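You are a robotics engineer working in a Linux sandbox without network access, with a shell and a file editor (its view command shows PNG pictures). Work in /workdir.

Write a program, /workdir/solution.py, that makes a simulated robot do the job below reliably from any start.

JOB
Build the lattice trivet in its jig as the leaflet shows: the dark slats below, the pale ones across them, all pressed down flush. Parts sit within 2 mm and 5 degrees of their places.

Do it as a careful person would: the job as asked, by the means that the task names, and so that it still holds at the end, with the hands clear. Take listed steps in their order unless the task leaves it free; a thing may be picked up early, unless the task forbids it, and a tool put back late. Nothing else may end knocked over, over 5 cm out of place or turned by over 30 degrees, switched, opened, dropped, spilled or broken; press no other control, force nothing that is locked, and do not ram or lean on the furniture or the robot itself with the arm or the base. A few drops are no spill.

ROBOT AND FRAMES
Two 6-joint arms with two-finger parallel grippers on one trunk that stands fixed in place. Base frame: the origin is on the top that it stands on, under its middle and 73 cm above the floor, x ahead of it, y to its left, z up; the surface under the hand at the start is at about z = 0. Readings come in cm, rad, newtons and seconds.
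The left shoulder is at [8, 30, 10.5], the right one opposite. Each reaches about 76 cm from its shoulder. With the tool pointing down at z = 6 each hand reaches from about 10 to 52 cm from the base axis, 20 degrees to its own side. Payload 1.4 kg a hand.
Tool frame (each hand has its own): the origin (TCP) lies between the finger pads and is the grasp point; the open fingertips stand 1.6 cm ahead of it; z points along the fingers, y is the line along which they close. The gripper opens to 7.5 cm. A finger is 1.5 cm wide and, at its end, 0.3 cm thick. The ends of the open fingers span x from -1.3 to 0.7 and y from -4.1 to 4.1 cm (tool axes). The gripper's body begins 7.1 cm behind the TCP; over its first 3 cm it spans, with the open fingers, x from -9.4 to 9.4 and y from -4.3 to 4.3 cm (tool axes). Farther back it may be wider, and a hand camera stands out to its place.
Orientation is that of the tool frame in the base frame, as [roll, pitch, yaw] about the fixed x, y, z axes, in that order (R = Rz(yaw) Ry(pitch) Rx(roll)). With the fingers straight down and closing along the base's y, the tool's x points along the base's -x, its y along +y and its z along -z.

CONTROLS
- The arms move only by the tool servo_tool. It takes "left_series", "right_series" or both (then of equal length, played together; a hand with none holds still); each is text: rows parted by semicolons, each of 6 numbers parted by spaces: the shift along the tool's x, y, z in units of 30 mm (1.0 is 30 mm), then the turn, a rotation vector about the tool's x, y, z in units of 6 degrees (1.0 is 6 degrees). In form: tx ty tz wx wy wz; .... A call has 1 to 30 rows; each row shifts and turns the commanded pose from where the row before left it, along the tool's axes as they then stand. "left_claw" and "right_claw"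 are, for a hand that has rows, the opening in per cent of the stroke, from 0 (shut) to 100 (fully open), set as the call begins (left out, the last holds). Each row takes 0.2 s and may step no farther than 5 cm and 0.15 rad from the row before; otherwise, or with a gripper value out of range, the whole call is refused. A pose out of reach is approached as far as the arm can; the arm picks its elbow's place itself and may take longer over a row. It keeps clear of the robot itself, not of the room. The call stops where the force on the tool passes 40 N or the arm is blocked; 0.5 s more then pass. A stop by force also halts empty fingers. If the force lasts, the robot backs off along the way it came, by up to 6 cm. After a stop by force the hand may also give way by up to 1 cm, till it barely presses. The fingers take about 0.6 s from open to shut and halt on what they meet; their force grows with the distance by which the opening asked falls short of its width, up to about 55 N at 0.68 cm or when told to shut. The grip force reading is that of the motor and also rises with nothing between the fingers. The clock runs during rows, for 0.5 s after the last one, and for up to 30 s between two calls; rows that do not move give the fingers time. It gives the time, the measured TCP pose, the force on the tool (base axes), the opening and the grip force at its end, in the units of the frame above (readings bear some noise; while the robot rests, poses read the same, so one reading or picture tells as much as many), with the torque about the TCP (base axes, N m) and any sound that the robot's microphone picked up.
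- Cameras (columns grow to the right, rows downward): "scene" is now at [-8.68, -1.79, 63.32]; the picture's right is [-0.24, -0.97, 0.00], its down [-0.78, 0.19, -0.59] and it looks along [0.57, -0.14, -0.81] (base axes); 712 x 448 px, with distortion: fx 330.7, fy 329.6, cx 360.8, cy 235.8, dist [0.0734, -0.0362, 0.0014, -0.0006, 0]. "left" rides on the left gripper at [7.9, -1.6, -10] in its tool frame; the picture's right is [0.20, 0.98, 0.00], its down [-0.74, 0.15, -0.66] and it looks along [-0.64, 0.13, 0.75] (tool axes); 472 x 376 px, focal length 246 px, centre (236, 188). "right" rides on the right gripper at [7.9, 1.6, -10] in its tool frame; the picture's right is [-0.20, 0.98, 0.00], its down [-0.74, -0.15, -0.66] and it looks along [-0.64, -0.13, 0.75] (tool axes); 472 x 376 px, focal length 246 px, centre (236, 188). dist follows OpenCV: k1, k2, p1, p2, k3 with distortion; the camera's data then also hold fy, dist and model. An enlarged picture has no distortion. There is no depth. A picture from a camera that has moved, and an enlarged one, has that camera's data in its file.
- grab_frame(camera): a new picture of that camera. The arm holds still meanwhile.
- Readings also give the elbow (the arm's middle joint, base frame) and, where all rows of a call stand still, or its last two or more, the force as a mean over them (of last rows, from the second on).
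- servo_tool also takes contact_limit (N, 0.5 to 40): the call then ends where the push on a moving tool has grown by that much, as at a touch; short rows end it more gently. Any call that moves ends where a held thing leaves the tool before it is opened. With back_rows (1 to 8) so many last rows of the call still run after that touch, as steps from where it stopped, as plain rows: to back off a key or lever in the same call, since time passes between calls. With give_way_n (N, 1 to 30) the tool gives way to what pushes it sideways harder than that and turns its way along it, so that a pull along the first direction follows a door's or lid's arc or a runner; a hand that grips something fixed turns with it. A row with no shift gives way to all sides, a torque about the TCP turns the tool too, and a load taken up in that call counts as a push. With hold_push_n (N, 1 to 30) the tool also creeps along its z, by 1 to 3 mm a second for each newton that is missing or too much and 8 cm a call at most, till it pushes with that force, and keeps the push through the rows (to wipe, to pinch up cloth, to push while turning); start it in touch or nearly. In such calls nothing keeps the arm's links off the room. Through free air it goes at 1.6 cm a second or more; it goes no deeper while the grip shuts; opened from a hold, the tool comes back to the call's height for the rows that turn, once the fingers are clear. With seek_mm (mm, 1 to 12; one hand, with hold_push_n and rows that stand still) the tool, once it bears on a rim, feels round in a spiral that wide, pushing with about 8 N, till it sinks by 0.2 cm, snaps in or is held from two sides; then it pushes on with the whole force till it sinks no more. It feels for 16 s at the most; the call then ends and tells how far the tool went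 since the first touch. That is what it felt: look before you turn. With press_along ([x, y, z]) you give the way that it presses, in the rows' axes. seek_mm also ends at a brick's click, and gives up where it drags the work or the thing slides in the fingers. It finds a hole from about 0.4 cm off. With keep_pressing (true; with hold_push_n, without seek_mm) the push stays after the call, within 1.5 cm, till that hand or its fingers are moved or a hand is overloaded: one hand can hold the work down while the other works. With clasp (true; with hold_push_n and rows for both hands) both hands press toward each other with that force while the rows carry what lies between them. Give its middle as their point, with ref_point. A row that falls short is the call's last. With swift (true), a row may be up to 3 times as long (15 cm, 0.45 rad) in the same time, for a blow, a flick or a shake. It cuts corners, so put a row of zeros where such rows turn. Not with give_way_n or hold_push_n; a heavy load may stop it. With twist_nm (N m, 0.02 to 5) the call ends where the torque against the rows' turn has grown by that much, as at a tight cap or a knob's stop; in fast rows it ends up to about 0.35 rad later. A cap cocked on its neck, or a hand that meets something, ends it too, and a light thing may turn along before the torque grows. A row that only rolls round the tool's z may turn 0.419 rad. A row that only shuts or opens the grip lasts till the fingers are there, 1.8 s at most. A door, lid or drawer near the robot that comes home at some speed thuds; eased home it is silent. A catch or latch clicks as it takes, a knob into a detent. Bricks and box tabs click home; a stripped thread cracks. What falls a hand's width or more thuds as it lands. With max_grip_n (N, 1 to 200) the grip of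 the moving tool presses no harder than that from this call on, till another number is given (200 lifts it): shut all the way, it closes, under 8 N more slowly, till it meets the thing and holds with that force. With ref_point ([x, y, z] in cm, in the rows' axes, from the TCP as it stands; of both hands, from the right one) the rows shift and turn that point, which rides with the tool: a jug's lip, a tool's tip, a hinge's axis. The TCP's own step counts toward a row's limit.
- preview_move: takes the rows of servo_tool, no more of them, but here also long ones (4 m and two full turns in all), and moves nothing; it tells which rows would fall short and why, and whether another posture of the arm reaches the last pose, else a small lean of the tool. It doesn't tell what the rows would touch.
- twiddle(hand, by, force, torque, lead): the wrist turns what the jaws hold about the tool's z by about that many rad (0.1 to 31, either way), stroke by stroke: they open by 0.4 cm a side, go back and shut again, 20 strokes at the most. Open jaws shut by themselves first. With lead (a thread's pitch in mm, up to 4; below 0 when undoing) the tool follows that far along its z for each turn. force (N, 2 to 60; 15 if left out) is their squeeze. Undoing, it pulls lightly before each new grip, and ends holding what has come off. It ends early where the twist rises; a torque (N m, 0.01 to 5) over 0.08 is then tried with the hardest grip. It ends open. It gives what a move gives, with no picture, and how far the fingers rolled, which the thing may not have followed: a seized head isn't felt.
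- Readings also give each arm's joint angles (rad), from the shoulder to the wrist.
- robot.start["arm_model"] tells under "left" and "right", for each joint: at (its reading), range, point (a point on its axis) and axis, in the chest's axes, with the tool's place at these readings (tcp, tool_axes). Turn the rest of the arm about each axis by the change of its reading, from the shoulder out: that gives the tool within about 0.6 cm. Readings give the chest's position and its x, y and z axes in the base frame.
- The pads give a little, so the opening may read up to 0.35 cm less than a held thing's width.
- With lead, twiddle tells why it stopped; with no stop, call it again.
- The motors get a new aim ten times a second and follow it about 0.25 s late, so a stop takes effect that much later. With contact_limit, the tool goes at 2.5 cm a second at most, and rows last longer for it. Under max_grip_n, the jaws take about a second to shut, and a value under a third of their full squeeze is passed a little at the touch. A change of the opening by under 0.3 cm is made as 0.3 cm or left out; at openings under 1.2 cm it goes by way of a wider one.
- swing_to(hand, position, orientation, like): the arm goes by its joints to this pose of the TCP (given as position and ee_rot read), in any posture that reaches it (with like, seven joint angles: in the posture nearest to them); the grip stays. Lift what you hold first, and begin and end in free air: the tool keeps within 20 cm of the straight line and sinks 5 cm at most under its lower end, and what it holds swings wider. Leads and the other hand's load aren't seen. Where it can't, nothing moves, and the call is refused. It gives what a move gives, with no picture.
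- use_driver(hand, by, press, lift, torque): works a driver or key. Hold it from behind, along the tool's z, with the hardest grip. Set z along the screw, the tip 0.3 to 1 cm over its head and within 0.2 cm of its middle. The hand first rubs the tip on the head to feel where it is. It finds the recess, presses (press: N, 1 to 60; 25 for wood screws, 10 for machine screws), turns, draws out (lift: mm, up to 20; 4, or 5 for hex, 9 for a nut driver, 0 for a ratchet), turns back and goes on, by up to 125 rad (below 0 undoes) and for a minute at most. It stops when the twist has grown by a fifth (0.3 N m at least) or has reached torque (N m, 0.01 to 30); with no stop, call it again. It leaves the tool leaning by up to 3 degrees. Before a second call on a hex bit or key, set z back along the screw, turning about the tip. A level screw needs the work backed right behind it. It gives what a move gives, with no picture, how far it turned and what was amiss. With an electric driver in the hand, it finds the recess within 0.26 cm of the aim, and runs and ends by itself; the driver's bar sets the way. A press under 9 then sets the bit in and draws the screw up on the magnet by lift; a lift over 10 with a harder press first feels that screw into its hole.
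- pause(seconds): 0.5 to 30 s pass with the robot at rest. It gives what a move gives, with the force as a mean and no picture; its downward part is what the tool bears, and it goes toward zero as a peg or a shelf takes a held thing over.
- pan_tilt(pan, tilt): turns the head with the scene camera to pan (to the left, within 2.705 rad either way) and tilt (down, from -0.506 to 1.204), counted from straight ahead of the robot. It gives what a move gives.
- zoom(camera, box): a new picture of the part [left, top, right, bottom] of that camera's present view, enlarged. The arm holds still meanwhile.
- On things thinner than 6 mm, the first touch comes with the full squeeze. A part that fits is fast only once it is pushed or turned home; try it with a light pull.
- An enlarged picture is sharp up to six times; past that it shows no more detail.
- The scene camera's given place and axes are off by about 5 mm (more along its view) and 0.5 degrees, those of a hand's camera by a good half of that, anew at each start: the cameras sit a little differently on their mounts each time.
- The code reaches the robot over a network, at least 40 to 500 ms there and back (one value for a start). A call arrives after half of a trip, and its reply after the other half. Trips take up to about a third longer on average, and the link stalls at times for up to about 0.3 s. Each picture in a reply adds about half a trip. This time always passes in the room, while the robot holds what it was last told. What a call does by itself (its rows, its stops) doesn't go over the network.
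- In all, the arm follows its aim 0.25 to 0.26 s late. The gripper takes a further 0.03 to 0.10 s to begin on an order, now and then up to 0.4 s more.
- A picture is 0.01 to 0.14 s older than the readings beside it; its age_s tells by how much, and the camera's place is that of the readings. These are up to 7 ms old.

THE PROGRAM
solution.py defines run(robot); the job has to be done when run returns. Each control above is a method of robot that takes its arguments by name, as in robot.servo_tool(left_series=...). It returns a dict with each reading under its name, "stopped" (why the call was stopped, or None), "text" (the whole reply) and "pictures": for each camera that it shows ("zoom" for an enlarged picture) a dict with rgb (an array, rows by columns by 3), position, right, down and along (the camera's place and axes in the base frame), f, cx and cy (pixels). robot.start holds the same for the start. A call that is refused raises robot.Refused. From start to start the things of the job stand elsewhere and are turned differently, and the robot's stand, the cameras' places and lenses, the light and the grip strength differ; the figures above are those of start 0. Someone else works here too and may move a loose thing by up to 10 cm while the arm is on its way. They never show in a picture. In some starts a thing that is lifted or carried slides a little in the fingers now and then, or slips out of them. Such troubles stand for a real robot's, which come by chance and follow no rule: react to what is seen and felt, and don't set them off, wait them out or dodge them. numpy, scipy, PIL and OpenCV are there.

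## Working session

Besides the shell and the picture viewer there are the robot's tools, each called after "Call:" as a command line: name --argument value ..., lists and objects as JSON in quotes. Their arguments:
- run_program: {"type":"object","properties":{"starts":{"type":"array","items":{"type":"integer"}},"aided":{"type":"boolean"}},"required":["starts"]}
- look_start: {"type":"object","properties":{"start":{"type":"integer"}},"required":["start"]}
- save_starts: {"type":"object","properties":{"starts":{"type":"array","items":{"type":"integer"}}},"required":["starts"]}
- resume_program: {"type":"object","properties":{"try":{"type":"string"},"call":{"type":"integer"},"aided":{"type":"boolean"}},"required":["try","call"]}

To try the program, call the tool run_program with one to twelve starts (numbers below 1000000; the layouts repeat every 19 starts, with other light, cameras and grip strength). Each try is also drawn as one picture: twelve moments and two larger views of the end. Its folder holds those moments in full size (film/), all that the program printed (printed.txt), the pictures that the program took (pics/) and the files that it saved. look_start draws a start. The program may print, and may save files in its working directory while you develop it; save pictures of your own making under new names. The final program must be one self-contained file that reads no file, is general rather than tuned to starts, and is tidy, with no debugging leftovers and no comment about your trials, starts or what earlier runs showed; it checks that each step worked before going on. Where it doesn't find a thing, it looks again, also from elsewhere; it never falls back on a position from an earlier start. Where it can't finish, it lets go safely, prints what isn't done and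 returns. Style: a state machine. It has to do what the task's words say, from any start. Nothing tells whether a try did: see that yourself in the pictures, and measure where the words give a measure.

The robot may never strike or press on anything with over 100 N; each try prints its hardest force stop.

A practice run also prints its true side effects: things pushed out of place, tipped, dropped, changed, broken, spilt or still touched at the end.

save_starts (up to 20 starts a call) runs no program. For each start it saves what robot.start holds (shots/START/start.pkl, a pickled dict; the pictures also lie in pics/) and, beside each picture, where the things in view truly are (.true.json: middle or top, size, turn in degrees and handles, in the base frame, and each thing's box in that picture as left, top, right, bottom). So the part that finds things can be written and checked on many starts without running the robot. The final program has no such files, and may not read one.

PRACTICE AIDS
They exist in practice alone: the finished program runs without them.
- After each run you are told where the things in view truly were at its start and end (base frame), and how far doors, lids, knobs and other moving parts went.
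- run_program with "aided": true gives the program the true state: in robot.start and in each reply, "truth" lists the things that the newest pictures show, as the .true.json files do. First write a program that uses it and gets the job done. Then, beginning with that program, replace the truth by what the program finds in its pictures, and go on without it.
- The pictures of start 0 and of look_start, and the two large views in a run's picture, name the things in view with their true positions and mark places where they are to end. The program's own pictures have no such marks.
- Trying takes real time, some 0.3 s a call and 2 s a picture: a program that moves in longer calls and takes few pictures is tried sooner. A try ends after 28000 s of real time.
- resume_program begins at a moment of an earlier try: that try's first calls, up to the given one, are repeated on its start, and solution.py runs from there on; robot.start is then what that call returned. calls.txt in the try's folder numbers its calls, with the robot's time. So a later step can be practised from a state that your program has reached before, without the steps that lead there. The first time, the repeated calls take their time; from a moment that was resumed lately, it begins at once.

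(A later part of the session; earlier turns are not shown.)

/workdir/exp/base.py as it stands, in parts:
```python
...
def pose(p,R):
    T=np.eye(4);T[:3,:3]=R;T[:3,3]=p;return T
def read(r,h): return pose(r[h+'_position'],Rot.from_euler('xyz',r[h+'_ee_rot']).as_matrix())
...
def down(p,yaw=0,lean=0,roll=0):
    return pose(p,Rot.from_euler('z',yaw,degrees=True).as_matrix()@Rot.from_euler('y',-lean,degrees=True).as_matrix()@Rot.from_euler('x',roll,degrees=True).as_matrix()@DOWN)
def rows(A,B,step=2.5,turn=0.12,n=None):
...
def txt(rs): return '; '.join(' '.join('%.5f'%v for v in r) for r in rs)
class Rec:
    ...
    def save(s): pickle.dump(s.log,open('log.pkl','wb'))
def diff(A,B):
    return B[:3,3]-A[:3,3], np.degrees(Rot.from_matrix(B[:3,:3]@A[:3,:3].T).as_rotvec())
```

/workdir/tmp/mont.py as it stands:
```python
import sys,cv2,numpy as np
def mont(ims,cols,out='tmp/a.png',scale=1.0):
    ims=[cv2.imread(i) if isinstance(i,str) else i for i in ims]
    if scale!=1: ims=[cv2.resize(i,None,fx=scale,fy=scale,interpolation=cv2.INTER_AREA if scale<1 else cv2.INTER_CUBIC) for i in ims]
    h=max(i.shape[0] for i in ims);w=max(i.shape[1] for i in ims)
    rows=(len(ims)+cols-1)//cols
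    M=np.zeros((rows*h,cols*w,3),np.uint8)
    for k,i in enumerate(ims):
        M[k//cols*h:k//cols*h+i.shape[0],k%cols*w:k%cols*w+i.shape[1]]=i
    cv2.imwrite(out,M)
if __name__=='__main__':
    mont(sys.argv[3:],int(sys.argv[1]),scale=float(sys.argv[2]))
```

View /workdir/tmp/a.png

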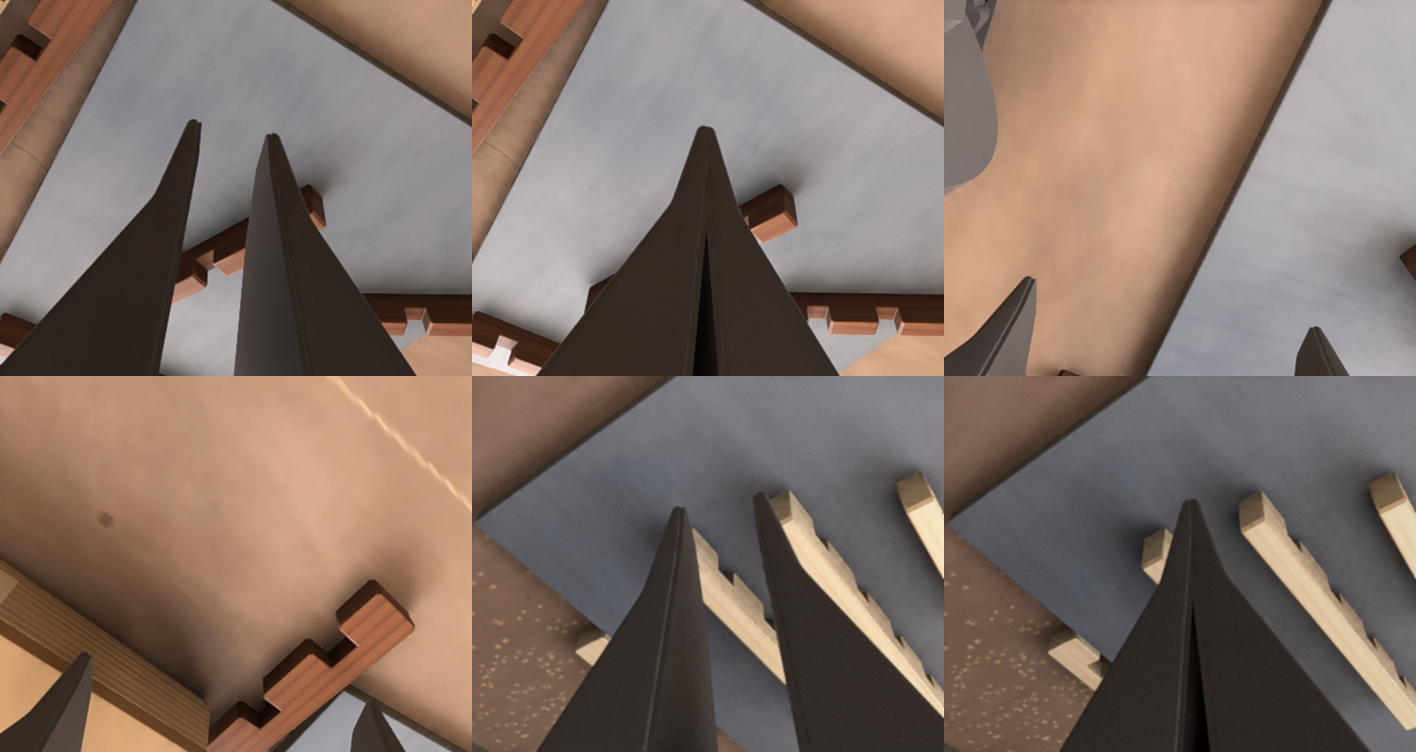

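```bash
cd /workdir; cat > exp/kin.py <<'EOF'
import cv2
def rot(axis,a):
    return Rot.from_rotvec(np.eye(3)['xyz'.index(axis)]*a).as_matrix()
def fk(side,q):
    # q: 6 joints (dummy dropped)
    az=-side*q[0]
    R0=rot('z',az); p=np.array([6,30*side,10.5])+R0@[2,0,0]
    p=p+R0@rot('y',q[1])@[0,0,26.4]
    R2=R0@rot('y',q[1]+q[2]); p=p+R2@[-6,0,24.5]
    R3=R2@rot('y',q[3]); p=p+R3@[0,0,7.4]
    R4=R3@rot('x',-side*(q[4]-np.pi/2))@rot('z',-side*q[5])
    return pose(p+R4@[4.4,0,16.62],R4)
def ik(side,T):
    R=T[:3,:3]; w=T[:3,3]-R@[4.4,0,16.62]-[6,30*side,10.5]
    az=np.arctan2(w[1],w[0]); Q=rot('z',-az)@R
    pitch=np.arctan2(Q[0,2],Q[2,2])%(2*np.pi); b=-np.arcsin(Q[1,2]); c=np.arctan2(Q[1,0],Q[1,1])
    r=np.hypot(w[0],w[1])-2-7.4*np.sin(pitch); h=w[2]-7.4*np.cos(pitch)
    l1,l2=26.4,np.hypot(6,24.5)
    ce=(r*r+h*h-l1*l1-l2*l2)/(2*l1*l2)
    if abs(ce)>1: return None
    e=np.arccos(ce); q1=np.arctan2(r,h)-np.arctan2(l2*np.sin(e),l1+l2*ce); q2=e+np.arctan2(6,24.5)
    return np.array([-side*az,q1,q2,pitch-q1-q2,np.pi/2-side*b,-side*c])
def joints(r,h): return np.delete(r[h+'_joint angles'],2)
SIDE={'left':1,'right':-1}
def inv(T): return np.linalg.inv(T)
def camT(p):
    U,_,V=np.linalg.svd(np.c_[p['right'],p['down'],p['along']]); return pose(p['position'],U@V)
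EOF
cat > tmp/t.py <<'EOF'
exec(open('exp/base.py').read()); exec(open('exp/kin.py').read())
L=pickle.load(open('runs/005_start1/log.pkl','rb'))
for h in SIDE:
    E=[];Q=[]
    for n,k,r in L:
        if 'left_position' in r:
            E.append(np.r_[diff(fk(SIDE[h],joints(r,h)),read(r,h))]); Q.append(ik(SIDE[h],read(r,h))-joints(r,h)); last=r
    print(h,np.mean(E,0),np.std(E,0),np.mean(Q,0),np.std(Q,0))
for n,k,r in L[:12]:
    if 'left_position' in r: last=r
    if n=='grab_frame':
        print(r.keys()); print(inv(read(last,'left'))@camT(r['pictures']['left']))
EOF
python3 tmp/t.py
```

```text
left [ 0.005  0.008 -0.01  -0.01  -0.004 -0.008] [0.017 0.015 0.023 0.046 0.052 0.047] [-0.001 -0.     0.    -0.    -0.    -0.001] [0.001 0.001 0.001 0.001 0.001 0.001]
right [ 0.003  0.005 -0.02  -0.003  0.019 -0.02 ] [0.02  0.018 0.021 0.033 0.048 0.061] [ 0.     0.     0.    -0.     0.     0.001] [0.001 0.001 0.001 0.001 0.001 0.001]
dict_keys(['stopped', 'text', 'taken', 'truth', 'pictures'])
[[ 0.204 -0.738 -0.644  7.888]
 [ 0.979  0.153  0.134 -1.655]
 [-0.    -0.658  0.753 -9.891]
 [ 0.     0.     0.     1.   ]]
dict_keys(['stopped', 'text', 'taken', 'truth', 'pictures'])
[[ 0.204 -0.738 -0.643  7.925]
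 [ 0.979  0.153  0.135 -1.652]
 [-0.002 -0.657  0.754 -9.885]
 [ 0.     0.     0.     1.   ]]
dict_keys(['stopped', 'text', 'taken', 'truth', 'pictures'])
[[ 0.203 -0.738 -0.643  7.881]
 [ 0.979  0.152  0.134 -1.68 ]
 [-0.001 -0.657  0.754 -9.878]
 [ 0.     0.     0.     1.   ]]
dict_keys(['stopped', 'text', 'taken', 'truth', 'pictures'])
[[ 0.205 -0.738 -0.643  7.832]
 [ 0.979  0.154  0.135 -1.656]
 [-0.001 -0.657  0.754 -9.881]
 [ 0.     0.     0.     1.   ]]
dict_keys(['stopped', 'text', 'taken', 'truth', 'pictures'])
[[ 0.203 -0.739 -0.643  7.894]
 [ 0.979  0.153  0.133 -1.653]
 [-0.    -0.657  0.754 -9.88 ]
 [ 0.     0.     0.     1.   ]]
```

```bash
cd /workdir; cat > exp/vis.py <<'EOF'
JIG_TOP=3.9
def jig_outline():
    """segments (a,b,inward normal towards the darker side)"""
    rects=[(0,v,l,.65) for v,l in ((-6,6.8),(-2,10.55),(2,10.55),(6,6.8))]+[(u,0,.8,l) for u,l in ((-8,5),(-4,9),(0,9),(4,9),(8,5))]
    P=[];N=[]
    for cx,cy,hx,hy in rects+[(0,0,13,10.5)]:
        for n in ((1,0),(-1,0),(0,1),(0,-1)):
            n=np.array(n,float);t=np.array([-n[1],n[0]]);half=abs(t)@[hx,hy]
            s=np.arange(-np.floor(half/.4-.5),np.floor(half/.4-.5)+1)*.4
            p=np.array([cx,cy])+n*[hx,hy]+s[:,None]*t
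            keep=np.ones(len(p),bool)
            for r in rects:
                if r!=(cx,cy,hx,hy): keep&=~((abs(p[:,0]-r[0])<r[2]+.15)&(abs(p[:,1]-r[1])<r[3]+.15))
            P.append(p[keep]);N.append(np.tile(n if hx<13 else -n,(keep.sum(),1)))
    P=np.vstack(P);N=np.vstack(N)
    return np.c_[P,np.zeros(len(P))],np.c_[N,np.zeros(len(N))]   # N points to the top face
JP,JN=jig_outline()
def proj(p,X): return X[:,:2]/X[:,2:]*p['f']+[p['cx'],p['cy']]-.5
def app(T,X): return X@T[:3,:3].T+T[:3,3]
def exp6(d): return pose(d[:3],Rot.from_rotvec(d[3:]).as_matrix())
def fit_jig(p,T,sig=(12,8,5,3,2,1.5,1,1),mask=None):
    L=np.log(p['rgb'].astype(np.float32)@np.float32([.5,.5,0])+8)
    H,W=L.shape
    for s in sig:
        G=cv2.GaussianBlur(L,(0,0),max(.6,s/6))
        for it in range(2):
            X=app(T,JP);ok=X[:,2]>2
            X=X[ok];P=JP[ok];N=JN[ok]
            uv=proj(p,X);tg=proj(p,app(T,P+.01*np.cross(N,[0,0,1])))-uv;nn=proj(p,app(T,P+.01*N))-uv
            n=np.c_[-tg[:,1],tg[:,0]];n/=np.linalg.norm(n,axis=1)[:,None];n*=np.sign((n*nn).sum(1))[:,None]
            ok=(uv>3).all(1)&(uv<[W-4,H-4]).all(1)
            if mask is not None: ok[ok]=~mask[uv[ok,1].astype(int),uv[ok,0].astype(int)]
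            X,P,uv,n=X[ok],P[ok],uv[ok],n[ok]
            st=max(.5,s/6);d=np.arange(-np.ceil(2.5*s/st)-1,np.ceil(2.5*s/st)+2)*st
            xy=(uv[:,None]+d[None,:,None]*n[:,None]).astype(np.float32)
            v=cv2.remap(G,xy[...,0],xy[...,1],cv2.INTER_CUBIC,borderMode=cv2.BORDER_REPLICATE)
            g=np.maximum(v[:,2:]-v[:,:-2],0)/(2*st)*max(1,s/6);d=d[1:-1]
            pk=(g[:,1:-1]>=g[:,:-2])&(g[:,1:-1]>g[:,2:])
            sc=pk*g[:,1:-1]/(g[:,1:-1]+.05)*np.exp(-d[1:-1]**2/2/s**2)
            k=sc.argmax(1)+1;i=np.arange(len(k));a,b,c=g[i,k-1],g[i,k],g[i,k+1]
            r=d[k]+st*np.clip(.5*(a-c)/np.minimum(a-2*b+c,-1e-6),-1,1);w=sc.max(1)
            gx=np.c_[n[:,0],n[:,1],-(n*X[:,:2]).sum(1)/X[:,2]]*p['f']/X[:,2:]
            go=gx@T[:3,:3];J=np.c_[go,np.cross(P,go)]
            dl=np.zeros(6)
            for _ in range(5):
                ww=w/(1+((r-J@dl)/(.5*s))**2)
                dl=np.linalg.solve(J.T@(J*ww[:,None])+np.diag([1,1,1,100,100,100.]),J.T@(ww*r))
            T=T@exp6(dl)
    return T,w.sum(),np.median(abs(r-J@dl)),uv
EOF
cat > tmp/t.py <<'EOF'
for f in ('base','kin','vis'): exec(open(f'exp/{f}.py').read())
import sys; sys.path.insert(0,'tmp'); from mont import mont
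rng=np.random.default_rng(0); res={}
for run in ('005_start1','005_start4'):
    L=pickle.load(open(f'runs/{run}/log.pkl','rb'))
    t=[t for t in L[0][2]['truth'] if t['name']=='trivet jig'][0]
    J=pose(t['centre'][:2]+[3.9],rot('z',np.radians(t['yaw'])))
    ims=[];cnt={'left':0,'right':0}
    for n,k,r in L:
        if 'left_position' in r: last=r
        if n=='grab_frame':
            h=k['camera'];cnt[h]+=1
            if cnt[h]>15: continue
            p=r['pictures'][h];C=camT(p)
            mask=cv2.dilate((p['rgb'].max(2).astype(int)-p['rgb'].min(2)<25).astype(np.uint8),np.ones((5,5)))>0
            best=max((fit_jig(p,inv(C@exp6(np.r_[0,0,0,rng.normal(size=3)*.03*(i>0)]))@J,mask=mask) for i in range(5)),key=lambda x:x[1])
            Ct=J@inv(best[0]); tool=read(last,h); Tt=Ct@inv(C)@tool
            e=inv(tool)@Tt
            print(run,h,'%5.0f %.2f'%best[1:3],joints(last,h),'base',*diff(tool,Tt),'tool',e[:3,3],np.degrees(Rot.from_matrix(e[:3,:3]).as_rotvec()))
            res.setdefault((run,h),[]).append((joints(last,h),C,Ct,best[1]))
            im=p['rgb'][...,::-1].copy()
            for u in best[3]: im[int(round(u[1])),int(round(u[0]))]=(255,0,0)
            ims.append(im)
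    mont(ims[:6],3)
pickle.dump(res,open('tmp/cal.pkl','wb'))
EOF
time python3 tmp/t.py
```

```text
005_start1 left   414 0.24 [0.728 0.614 1.    1.525 1.567 0.719] base [ 0.344  0.245 -0.549] [ 0.479 -0.87   1.368] tool [-0.342  0.251  0.548] [-0.486 -0.873 -1.363]
005_start1 left   395 0.23 [0.747 0.635 0.97  1.531 1.567 0.473] base [ 0.393  0.174 -0.553] [ 0.508 -0.822  1.416] tool [-0.33   0.277  0.553] [-0.716 -0.662 -1.411]
005_start1 left   396 0.14 [ 0.826  0.651  0.956  1.525  1.571 -0.237] base [ 0.321 -0.012 -0.512] [ 0.253 -0.498  1.37 ] tool [-0.163  0.274  0.514] [-0.568 -0.019 -1.366]
005_start1 left   361 0.16 [ 0.894  0.565  1.089  1.487  1.571 -0.949] base [ 0.115 -0.115 -0.513] [ 0.217 -0.378  1.364] tool [-0.08   0.141  0.513] [-0.306  0.311 -1.364]
005_start1 left   354 0.17 [ 0.831  0.634  1.169  1.333  1.569 -0.237] base [ 0.183 -0.085 -0.516] [ 0.362 -0.448  1.075] tool [-0.16   0.12   0.517] [-0.572  0.102 -1.072]
005_start1 left   334 0.23 [0.754 0.62  1.204 1.316 1.571 0.466] base [ 0.276  0.152 -0.547] [ 0.426 -0.693  1.082] tool [-0.221  0.225  0.547] [-0.607 -0.545 -1.08 ]
005_start1 left   354 0.24 [0.7   0.517 1.367 1.262 1.569 1.196] base [ 0.118  0.306 -0.541] [ 0.653 -0.666  1.071] tool [-0.251  0.213  0.541] [-0.255 -0.895 -1.074]
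005_start1 left   327 0.25 [0.695 0.38  1.564 1.197 1.569 1.979] base [ 0.046  0.515 -0.534] [ 0.789 -0.562  1.311] tool [-0.508  0.101  0.533] [ 0.319 -0.916 -1.31 ]
005_start1 left   362 0.28 [0.843 0.244 1.672 0.855 1.799 0.531] base [ 0.454  0.236 -0.384] [-0.07  -0.496  1.28 ] tool [-0.178  0.349  0.505] [-0.597 -0.498 -1.134]
005_start1 left   224 0.18 [0.735 0.48  1.344 0.913 1.759 0.417] base [ 0.343  0.033 -0.361] [ 0.012 -0.219  1.072] tool [-0.133  0.128  0.464] [-0.528 -0.209 -0.936]
005_start1 left   230 0.19 [ 0.682  0.476  1.349  0.899  1.414 -0.349] base [ 0.214 -0.208 -0.373] [0.209 0.106 1.096] tool [-0.098  0.084  0.46 ] [-0.478  0.237 -0.985]
005_start1 left   382 0.17 [ 0.869  0.361  1.511  1.267  1.564 -0.202] base [ 0.302  0.02  -0.538] [ 0.194 -0.608  1.379] tool [-0.126  0.278  0.537] [-0.632 -0.13  -1.376]
005_start1 left   348 0.24 [0.717 0.25  1.656 1.241 1.569 1.213] base [ 0.115  0.32  -0.489] [ 0.581 -0.742  1.067] tool [-0.255  0.225  0.489] [-0.154 -0.925 -1.071]
005_start1 left   356 0.21 [0.55  0.124 1.838 0.714 1.321 1.115] base [ 0.217  0.077 -0.512] [0.49  0.235 1.267] tool [-0.227  0.222  0.463] [-0.541 -0.66  -1.082]
005_start1 left   410 0.22 [0.693 0.508 1.169 1.457 1.562 1.194] base [ 0.27  0.37 -0.54] [ 0.687 -0.643  1.376] tool [-0.417  0.199  0.536] [-0.286 -0.906 -1.37 ]
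005_start1 right   328 0.26 [0.717 0.644 0.958 1.52  1.564 0.717] base [ 0.608 -1.094 -0.741] [-2.465  0.337  1.068] tool [-0.598 -1.107  0.729] [ 2.454  0.36  -1.085]
005_start1 right   241 0.32 [0.742 0.663 0.932 1.518 1.566 0.464] base [ 0.78   2.935 -0.692] [-2.529  0.55   1.058] tool [-1.532  2.599  0.776] [ 2.256  1.237 -1.093]
005_start1 right   382 0.27 [ 0.82   0.681  0.916  1.517  1.567 -0.241] base [ 0.974 -0.643 -0.732] [-2.552  0.401  0.985] tool [ 0.107 -1.162  0.734] [ 0.866  2.42  -1.018]
005_start1 right   365 0.28 [ 0.883  0.59   1.065  1.48   1.569 -0.958] base [ 0.833 -0.307 -0.756] [-2.561  0.578  1.063] tool [ 0.522 -0.716  0.758] [-1.247  2.308 -1.07 ]
005_start1 right   336 0.33 [ 0.826  0.653  1.147  1.325  1.566 -0.246] base [ 0.851 -0.606 -0.669] [-2.58   0.484  1.331] tool [ 0.137 -1.038  0.666] [ 0.786  2.498 -1.345]
005_start1 right   277 0.29 [0.747 0.644 1.175 1.314 1.567 0.463] base [ 0.623 -0.954 -0.75 ] [-2.513  0.495  1.4  ] tool [-0.327 -1.096  0.743] [ 2.266  1.191 -1.402]
005_start1 right   241 0.26 [0.691 0.541 1.344 1.257 1.564 1.189] base [ 0.162 -1.072 -0.815] [-2.756  0.682  1.374] tool [-0.658 -0.868  0.809] [ 2.754 -0.711 -1.363]
005_start1 right   231 0.20 [0.691 0.403 1.545 1.189 1.567 1.979] base [-0.104 -1.014 -0.939] [-2.98   0.805  1.064] tool [-0.95  -0.387  0.933] [ 1.611 -2.633 -1.065]
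005_start1 right   191 0.64 [0.834 0.265 1.656 0.84  1.796 0.517] base [-0.08  -1.118 -0.874] [-3.283 -0.543  0.653] tool [ 0.714 -1.056  0.629] [ 2.719  0.367 -1.994]
005_start1 right   191 0.19 [0.73  0.499 1.325 0.899 1.756 0.414] base [ 0.658 -0.908 -0.904] [-3.115  0.878  0.983] tool [ 0.049 -1.062  0.971] [ 2.049  1.712 -2.075]
005_start1 right   100 0.70 [ 0.674  0.503  1.318  0.899  1.405 -0.36 ] base [ 1.229  2.155 -1.088] [2.652 2.969 5.726] tool [-1.756 -0.035  2.062] [-5.99  -0.911 -3.454]
005_start1 right   344 0.36 [ 0.862  0.38   1.494  1.255  1.569 -0.206] base [ 1.01  -0.708 -0.631] [-2.458  0.441  1.076] tool [ 0.141 -1.227  0.629] [ 0.785  2.367 -1.083]
005_start1 right    72 1.03 [0.709 0.267 1.649 1.22  1.564 1.206] base [ 0.162 -0.897  0.025] [10.045  2.132  2.505] tool [-0.57  -0.711 -0.032] [-7.802  6.687 -2.478]
005_start1 right    82 0.99 [0.548 0.143 1.838 0.691 1.319 1.112] base [0.443 0.8   1.621] [-2.292 -3.233  1.209] tool [-0.001  1.606 -0.94 ] [ 0.444 -2.794 -3.027]
005_start1 right   123 0.62 [0.686 0.531 1.147 1.449 1.564 1.192] base [ 0.298  0.327 -0.771] [-2.88   0.615  0.963] tool [-0.104  0.419  0.778] [ 2.819 -0.839 -0.973]
005_start4 left   444 0.15 [0.644 0.644 0.958 1.525 1.569 0.641] base [ 0.419 -0.12  -0.588] [-0.485  0.603  1.071] tool [-0.414 -0.113  0.593] [ 0.478  0.592 -1.081]
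005_start4 left   444 0.15 [0.644 0.644 0.958 1.525 1.569 0.641] base [ 0.419 -0.114 -0.588] [-0.478  0.604  1.076] tool [-0.415 -0.107  0.592] [ 0.471  0.593 -1.085]
005_start4 left   438 0.13 [0.661 0.665 0.93  1.532 1.571 0.445] base [ 0.384 -0.2   -0.625] [-0.403  0.599  1.095] tool [-0.41  -0.108  0.631] [ 0.51   0.49  -1.104]
005_start4 left   433 0.12 [ 0.74   0.675  0.92   1.532  1.573 -0.262] base [-0.076 -0.412 -0.721] [-0.492  0.684  1.036] tool [-0.296 -0.29   0.723] [ 0.827 -0.04  -1.048]
005_start4 left   370 0.16 [0.672 0.644 1.169 1.319 1.571 0.44 ] base [ 0.27  -0.255 -0.664] [-0.472  0.734  0.797] tool [-0.315 -0.184  0.667] [ 0.621  0.603 -0.805]
005_start4 left   360 0.13 [0.613 0.538 1.342 1.255 1.573 1.169] base [ 0.443  0.192 -0.533] [-0.405  0.883  0.936] tool [-0.474 -0.069  0.536] [-0.131  0.959 -0.94 ]
005_start4 left   321 0.16 [0.607 0.403 1.539 1.19  1.571 1.958] base [ 0.27   0.682 -0.5  ] [-0.595  1.028  1.07 ] tool [-0.726 -0.111  0.498] [-0.869  0.798 -1.079]
005_start4 left   313 0.14 [0.607 0.384 1.571 1.176 1.569 2.053] base [ 0.175  0.66  -0.515] [-0.596  1.061  0.914] tool [-0.681 -0.087  0.511] [-0.972  0.716 -0.927]
005_start4 left   398 0.15 [0.75  0.264 1.655 0.853 1.82  0.586] base [ 0.475 -0.105 -0.477] [-0.217  0.873  0.5  ] tool [-0.233 -0.044  0.639] [ 0.071  0.837 -0.594]
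005_start4 left   231 0.12 [0.635 0.49  1.332 0.911 1.78  0.473] base [ 0.405 -0.205 -0.423] [-0.344  0.82   0.194] tool [-0.197 -0.149  0.569] [ 0.307  0.77  -0.376]
005_start4 left   246 0.12 [ 0.579  0.482  1.353  0.876  1.431 -0.297] base [-0.01  -0.583 -0.34 ] [-0.459  0.588  0.189] tool [-0.259 -0.368  0.503] [ 0.589  0.001 -0.496]
005_start4 left   442 0.13 [ 0.771  0.38   1.492  1.253  1.566 -0.145] base [-0.078 -0.459 -0.665] [-0.49   0.68   1.068] tool [-0.307 -0.339  0.671] [ 0.822  0.021 -1.081]
005_start4 left   327 0.15 [0.634 0.251 1.665 1.216 1.569 1.286] base [ 0.301  0.126 -0.517] [-0.489  0.859  0.773] tool [-0.314 -0.078  0.518] [-0.137  0.971 -0.783]
005_start4 left   383 0.14 [0.468 0.122 1.864 0.67  1.351 1.18 ] base [ 0.434  0.054 -0.232] [-0.386  0.74   0.099] tool [-0.376 -0.075  0.313] [-0.147  0.658 -0.501]
005_start4 left   426 0.15 [0.597 0.504 1.187 1.429 1.566 1.251] base [ 0.489  0.267 -0.509] [-0.557  0.842  1.033] tool [-0.55  -0.074  0.512] [-0.071  0.986 -1.053]
005_start4 right   266 0.24 [0.576 0.641 0.969 1.513 1.562 0.574] base [ 0.351 -0.597 -0.299] [-1.538  1.244  1.365] tool [-0.347 -0.602  0.292] [ 1.522  1.271 -1.359]
005_start4 right   291 0.24 [0.616 0.661 0.937 1.511 1.564 0.234] base [ 0.321 -0.602 -0.268] [-1.654  1.185  1.231] tool [-0.066 -0.682  0.26 ] [ 1.059  1.733 -1.237]
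005_start4 right   373 0.26 [ 0.691  0.656  0.962  1.515  1.562 -0.48 ] base [ 0.366 -0.64  -0.257] [-1.818  1.19   1.205] tool [ 0.451 -0.587  0.248] [-0.404  2.144 -1.189]
005_start4 right   364 0.21 [ 0.749  0.524  1.173  1.447  1.562 -1.21 ] base [ 0.344 -0.728 -0.304] [-2.032  1.323  1.237] tool [ 0.806 -0.044  0.298] [-2.001  1.385 -1.218]
005_start4 right   326 0.31 [ 0.702  0.62   1.211  1.304  1.562 -0.48 ] base [ 0.225 -0.604 -0.153] [-1.986  1.325  1.582] tool [ 0.475 -0.438  0.146] [-0.489  2.346 -1.569]
005_start4 right   210 0.26 [0.621 0.646 1.183 1.314 1.562 0.225] base [ 0.192 -0.524 -0.24 ] [-1.711  1.403  1.583] tool [ 0.025 -0.56   0.236] [ 1.041  1.969 -1.563]
005_start4 right   170 0.19 [0.553 0.564 1.312 1.267 1.562 0.939] base [ 0.107 -0.478 -0.326] [-1.6    1.434  1.659] tool [-0.281 -0.404  0.322] [ 2.033  0.733 -1.642]
005_start4 right   153 0.14 [0.534 0.431 1.51  1.204 1.562 1.709] base [ 0.095 -0.551 -0.461] [-1.655  1.629  1.508] tool [-0.55  -0.124  0.457] [ 2.155 -0.904 -1.485]
005_start4 right    85 1.49 [0.663 0.227 1.716 0.777 1.686 0.26 ] base [-2.51   1.376  0.034] [-1.981 -6.365 -6.964] tool [ 1.639  2.209 -0.793] [ 6.742 -5.198  4.523]
005_start4 right    83 0.95 [0.606 0.504 1.325 0.876 1.656 0.199] base [-0.473  0.056  1.775] [-3.736 12.758 -0.114] tool [-0.384  0.241 -1.781] [-1.159 13.222  0.764]
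005_start4 right   285 0.26 [ 0.552  0.543  1.26   0.969  1.318 -0.579] base [ 0.074 -0.43  -0.627] [-1.894  1.433  1.308] tool [ 0.603 -0.233  0.408] [-1.103  2.297 -0.927]
005_start4 right   148 0.83 [ 0.688  0.351  1.541  1.251  1.56  -0.49 ] base [ 0.748  1.616 -0.455] [1.048 2.76  3.182] tool [-1.777 -0.078  0.463] [-2.967  0.114 -3.167]
005_start4 right   141 0.23 [0.524 0.297 1.613 1.237 1.562 0.908] base [ 0.099 -0.504 -0.333] [-1.587  1.186  1.535] tool [-0.284 -0.43   0.33 ] [ 1.929  0.505 -1.519]
005_start4 right   248 0.26 [0.379 0.255 1.7   0.81  1.194 0.843] base [ 0.093 -0.216 -0.694] [-1.61   1.654  1.201] tool [-0.175 -0.49   0.516] [ 2.129  1.387 -0.558]
005_start4 right   222 0.17 [0.55  0.559 1.108 1.464 1.557 0.939] base [ 0.238 -0.648 -0.352] [-1.582  1.514  1.346] tool [-0.468 -0.514  0.342] [ 2.045  0.821 -1.323]
real	0m5.573s
user	0m5.613s
sys	0m0.152s
```

View /workdir/tmp/a.png

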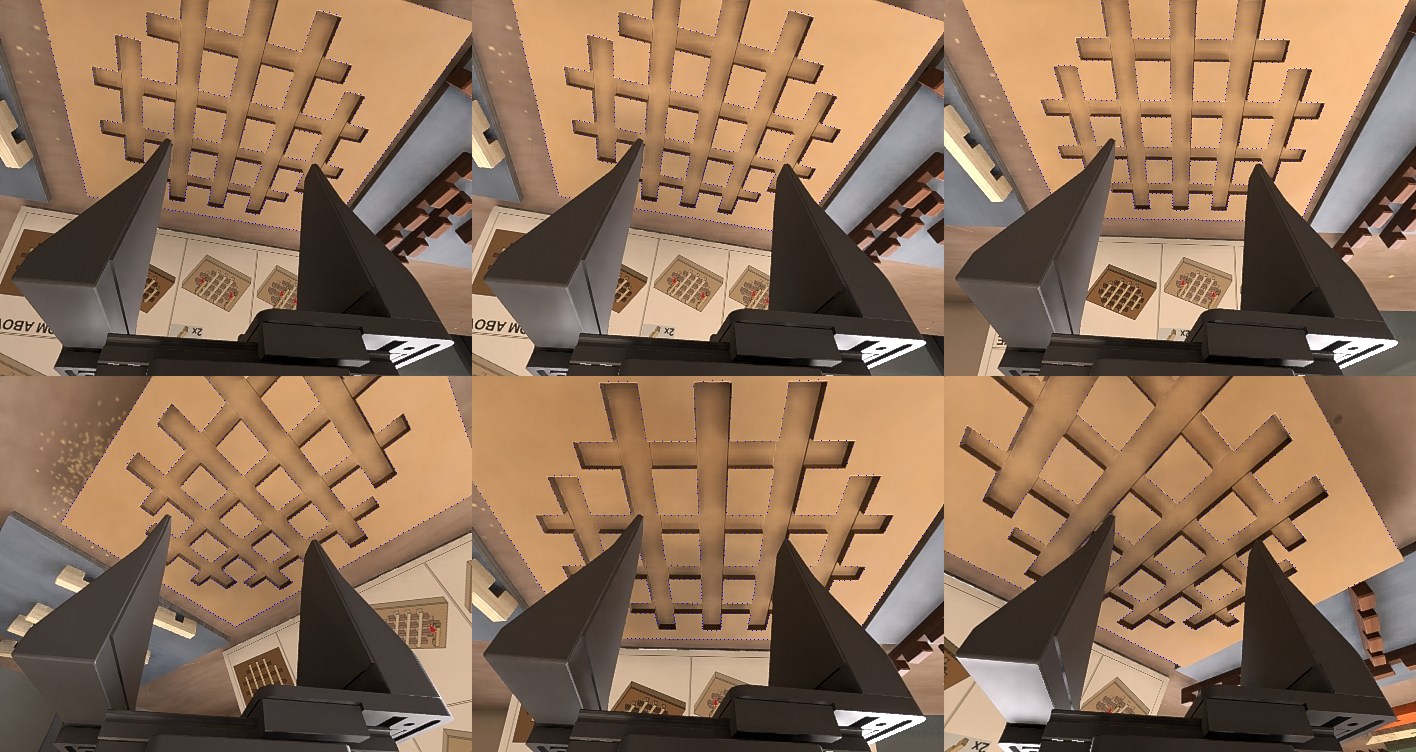

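```bash
cd /workdir; cat > tmp/t2.py <<'EOF'
for f in ('base','kin','vis'): exec(open(f'exp/{f}.py').read())
from scipy.optimize import least_squares
res=pickle.load(open('tmp/cal.pkl','rb'))
def log6(T): return np.r_[T[:3,3],Rot.from_matrix(T[:3,:3]).as_rotvec()]
def mount(s):
    a=np.array([-7.9,1.65*s,9.25]);a=np.array([-.643,.134*s,.754]);a/=np.linalg.norm(a);r=np.cross(a,[0,0,-1.]);r/=np.linalg.norm(r)
    if r[1]<0:r=-r
    return pose([7.89,-1.655*s,-9.885],np.c_[r,np.cross(a,r),a])
for (run,h),D in res.items():
    s=SIDE[h];M=mount(s)
    D=[d for d in D if d[3]>135 and np.linalg.norm(d[1][:3,3]-d[2][:3,3])<2.4]
    D=[(ik(s,d[1]@inv(M)),d[2]) for d in D]; D=[d for d in D]
    for sag in (0,1):
        def f(x):
            out=[]
            for q,Ct in D:
                dq=x[:6].copy()
                if sag:
                    dq[1]+=x[12]*(np.sin(q[1])+.7*np.sin(q[1]+q[2]-.24));dq[2]+=x[13]*np.sin(q[1]+q[2]-.24);dq[3]+=x[14]*np.sin(q[1]+q[2]+q[3])
                e=log6(inv(fk(s,q+dq)@exp6(x[6:12])@M@inv(M))@Ct@inv(M))
                out.append(e/[.05,.05,.05,.002,.002,.003])
            return np.r_[np.ravel(out),x/([.03]*6+[.2]*3+[.004]*3+[.02]*3)]
        r=least_squares(f,np.zeros(15),loss='soft_l1')
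        e=r.fun[:-15].reshape(-1,6)*[.05,.05,.05,.002*57.3,.002*57.3,.003*57.3]
        print(run,h,len(D),'dq',np.degrees(r.x[:6]),'mount',r.x[6:9],np.degrees(r.x[9:12]),'sag',np.degrees(r.x[12:]),'\n   rms',e.std(0))
    if run=='005_start1' and h=='left': print(e)
print(mount(1))
EOF
python3 tmp/t2.py
```

```text
005_start1 left 15 dq [ 0.104 -0.078  0.462 -0.3    0.713  1.267] mount [-0.238  0.173  0.362] [ 0.071 -0.242 -0.032] sag [0. 0. 0.] 
   rms [0.056 0.061 0.037 0.077 0.12  0.165]
005_start1 left 15 dq [ 0.106 -0.499 -0.064 -0.036  0.691  1.271] mount [-0.248  0.179  0.499] [ 0.047 -0.269 -0.032] sag [0.329 0.265 0.623] 
   rms [0.058 0.058 0.027 0.055 0.079 0.166]
[[-0.053  0.021 -0.003  0.036 -0.199 -0.169]
 [-0.075  0.04   0.011 -0.11  -0.142 -0.217]
 [-0.002  0.069  0.005  0.04   0.013 -0.171]
 [ 0.026  0.019  0.039  0.007 -0.013 -0.168]
 [-0.008 -0.082  0.002  0.034  0.126  0.123]
 [ 0.021 -0.015  0.     0.005 -0.031  0.111]
 [ 0.093  0.006 -0.02  -0.002  0.002  0.121]
 [-0.105 -0.007 -0.006  0.003 -0.009 -0.114]
 [ 0.01   0.052  0.058  0.005 -0.035  0.025]
 [ 0.011 -0.149 -0.013  0.13   0.087  0.212]
 [-0.06  -0.056 -0.004 -0.013  0.001  0.265]
 [ 0.018  0.062  0.055 -0.001 -0.001 -0.181]
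 [ 0.101  0.014 -0.042  0.009  0.004  0.126]
 [ 0.048 -0.076 -0.017 -0.106  0.092  0.179]
 [-0.072 -0.004 -0.019 -0.035 -0.014 -0.172]]
005_start1 right 10 dq [-0.371  2.096 -0.595  0.892  1.508 -1.574] mount [-0.191 -0.319 -0.328] [-0.084 -0.292 -0.003] sag [0. 0. 0.] 
   rms [0.219 0.086 0.077 0.143 0.252 0.193]
005_start1 right 10 dq [-0.377  2.697 -0.299  0.796  1.516 -1.583] mount [-0.186 -0.317 -0.359] [-0.096 -0.272 -0.003] sag [-0.505 -0.189 -0.65 ] 
   rms [0.218 0.078 0.079 0.128 0.278 0.205]
005_start4 left 15 dq [-0.518 -0.31   0.754 -0.169 -1.015  0.415] mount [-0.51  -0.265  0.505] [-0.224 -0.072  0.008] sag [0. 0. 0.] 
   rms [0.056 0.046 0.074 0.066 0.09  0.223]
005_start4 left 15 dq [-0.526 -1.004  0.245 -0.013 -1.074  0.407] mount [-0.527 -0.262  0.607] [-0.273 -0.132  0.008] sag [0.551 0.363 0.578] 
   rms [0.053 0.043 0.047 0.066 0.081 0.222]
005_start4 right 13 dq [-0.405  1.824 -1.933  2.277  0.695 -1.809] mount [-0.055  0.073  0.015] [-0.112 -0.029 -0.029] sag [0. 0. 0.] 
   rms [0.575 0.109 0.131 0.651 0.624 0.506]
005_start4 right 13 dq [-0.393  3.458 -2.294  2.554  0.671 -1.836] mount [-0.063  0.066  0.148] [-0.128 -0.003 -0.029] sag [-1.328  0.032  0.818] 
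   rms [0.566 0.112 0.057 0.599 0.64  0.502]
[[ 0.204 -0.738 -0.643  7.89 ]
 [ 0.979  0.154  0.134 -1.655]
 [ 0.    -0.657  0.754 -9.885]
 [ 0.     0.     0.     1.   ]]
```

```bash
cd /workdir; cat > exp/e3.py <<'EOF'
def run(robot):
    R=Rec(robot)
    cmds={h:read(R.start,h) for h in ('left','right')}
    def go(h,T,**k):
        s=SIDE[h];a=ik(s,cmds[h]);b=ik(s,T);print(h,b)
        n=int(max(abs(b-a).max()/.07,np.linalg.norm(T[:3,3]-cmds[h][:3,3])/2.5,1))+1
        P=[fk(s,a+(b-a)*t) for t in np.linspace(0,1,n+1)]
        rs=[rows(A,B,n=1)[0] for A,B in zip(P,P[1:])]+[[0]*6]*3
        for i in range(0,len(rs),30): r=R.servo_tool(**{h+'_series':txt(rs[i:i+30])},**k)
        cmds[h]=T
        print(h,'err',*diff(T,read(r,h)),r['stopped'],[l for l in r['text'].split('\n') if 'reach' in l or 'short' in l])
        return r
    sc=R.start['pictures']['scene']
    def zs(P,w=120):
        X=app(inv(camT(sc)),np.array([P]));u=proj(sc,X)[0]
        return R.zoom(camera='scene',box=[u[0]-w/2,u[1]-w*.315,u[0]+w/2,u[1]+w*.315])
    def zh(h,P,w):
        p=R.grab_frame(camera=h)['pictures'][h]
        u=proj(p,app(inv(camT(p)),np.array([P])))[0]
        u=np.clip(u,[w/2,w*.4],[472-w/2,376-w*.4])
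        return R.zoom(camera=h,box=[u[0]-w/2,u[1]-w*.4,u[0]+w/2,u[1]+w*.4])
    h='left'
    go(h,down([27,17,12],-90))
    go(h,down([20,15,8],-90,-25)); zh(h,[20,17,1.2],200); zh(h,[19,17,1.2],120)
    go(h,down([30,29.7,8],-100,-10)); zh(h,[26,30.7,3],160)
    go(h,down([26,30.7,8],-11)); zh(h,[26,30.7,3],160)
    go(h,down([25,20,18],0))
    # show the gripper to the head camera
    P=np.array([25,5,22.]);ray=P-sc['position'];ray/=np.linalg.norm(ray)
    z=np.cross(ray,[1,0,0]);z/=np.linalg.norm(z);z*=-np.sign(z[1])
    x=-ray;T=pose(P,np.c_[x,np.cross(z,x),z])
    for claw in (100,16):
        go(h,T,left_claw=claw); zs(P-z*3,140); zs(P-z*10,300); R.grab_frame(camera=h)
    T2=T@pose([0,0,0],rot('z',np.pi/2))
    if abs(ik(1,T2)[5])>2: T2=T@pose([0,0,0],rot('z',-np.pi/2))
    go(h,T2); zs(P-z*3,140); zs(P-z*10,300)
    go(h,T2,left_claw=0); R.grab_frame(camera=h)
    R.save()
EOF
cat exp/base.py exp/kin.py exp/vis.py exp/e3.py > solution.py
```

```text
(no output)
```

Call:
run_program --starts '[1]'

```text
start 1: the program ran to its end; ended at 39 s after 27 calls; force stops 0; side effects: none; picture: runs/006_start1/film.png
truly, at the start (base frame, cm): trivet jig middle [35.0, 2.0, 2.0], turned -90.0 degrees; long walnut slat middle [44.1, 34.5, 2.0], turned -85.0 degrees; long walnut slat middle [26.9, 17.0, 0.6], turned 1.0 degrees; short walnut slat middle [31.3, 29.7, 2.0], turned -11.0 degrees; short walnut slat middle [26.9, 41.4, 2.0], turned 131.0 degrees; long maple slat middle [39.1, -15.7, 2.0], turned -164.0 degrees; long maple slat middle [33.0, -26.6, 2.0], turned -2.0 degrees; long maple slat middle [31.9, -31.3, 2.0], turned -3.0 degrees; short maple slat middle [31.6, -21.7, 2.0], turned -4.0 degrees; short maple slat middle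 [30.4, -40.2, 0.6], turned 176.0 degrees; dark slat board middle [33.2, 33.2, 0.5], turned -80.0 degrees; pale slat board middle [33.0, -26.6, 0.5], turned -93.0 degrees; orange featherboard middle [33.4, 61.0, 0.7], turned 1.0 degrees; trivet leaflet middle [62.5, 2.0, 13.3], turned -90.0 degrees; new featherboard middle [33.4, 70.5, 0.7], turned -4.0 degrees
truly, at the end (base frame, cm): trivet jig middle [35.0, 2.0, 2.0], turned -90.0 degrees; long walnut slat middle [44.1, 34.5, 2.0], turned -85.0 degrees; long walnut slat middle [26.9, 17.0, 0.6], turned 1.0 degrees; short walnut slat middle [31.3, 29.7, 2.0], turned -11.0 degrees; short walnut slat middle [26.9, 41.4, 2.0], turned 131.0 degrees; long maple slat middle [39.1, -15.7, 2.0], turned -164.0 degrees; long maple slat middle [33.0, -26.6, 2.0], turned -2.0 degrees; long maple slat middle [31.9, -31.3, 2.0], turned -3.0 degrees; short maple slat middle [31.6, -21.7, 2.0], turned -4.0 degrees; short maple slat middle [30.4, -40.2, 0.6], turned 176.0 degrees; pale slat board middle [33.0, -26.6, 0.5], turned -93.0 degrees; dark slat board middle [33.2, 33.2, 0.5], turned -80.0 degrees; trivet leaflet middle [62.5, 2.0, 13.3], turned -90.0 degrees
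left [ 0.692  0.002  1.843  1.296  1.571 -0.879]
left err [ 0.    0.04 -0.03] [-0.001  0.32   0.413] None []
left [ 1.077  0.247  1.889  1.395  1.772 -0.454]
left err [ 0.07 -0.08  0.02] [-0.764  0.082  0.222] None []
left [ 0.315 -0.093  2.135  1.124  1.744 -1.428]
left err [-0.14  0.01  0.03] [ 0.138  0.296 -0.074] None []
left [ 0.006 -0.093  2.094  1.141  1.571 -0.186]
left err [-0.11  0.07 -0.06] [ 0.258  0.241 -0.379] None []
left [ 0.404 -0.047  1.653  1.536  1.571  0.404]
left err [-0.01  0.17 -0.14] [-0.207 -0.4   -0.321] None []
left [ 0.357 -0.285  2.64  -0.468  0.374  2.177]
left err [ 1.29 -0.32 -0.48] [ 3.308 -2.053  2.187] None []
left [ 0.357 -0.285  2.64  -0.468  0.374  2.177]
left err [ 1.3  -0.33 -0.34] [ 2.983 -2.187  2.011] None []
left [ 0.373 -0.362  2.428 -0.191  0.39   0.62 ]
left err [ 1.31 -0.23 -0.48] [ 2.933 -1.865  2.202] None []
left [ 0.373 -0.362  2.428 -0.191  0.39   0.62 ]
left err [ 1.3  -0.22 -0.51] [ 3.02  -1.876  2.16 ] None []
```

```bash
cd /workdir; ls runs/006_start1/pics/*zoom.png; python3 tmp/mont.py 2 1.5 $(ls runs/006_start1/pics/*zoom.png | sed -n 1,4p); cp tmp/a.png tmp/b.png;  python3 tmp/mont.py 2 1 $(ls runs/006_start1/pics/*zoom.png | sed -n 5,10p)
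```

```text
runs/006_start1/pics/005_zoom.png
runs/006_start1/pics/007_zoom.png
runs/006_start1/pics/011_zoom.png
runs/006_start1/pics/015_zoom.png
runs/006_start1/pics/020_zoom.png
runs/006_start1/pics/021_zoom.png
runs/006_start1/pics/024_zoom.png
runs/006_start1/pics/025_zoom.png
runs/006_start1/pics/029_zoom.png
runs/006_start1/pics/030_zoom.png
```

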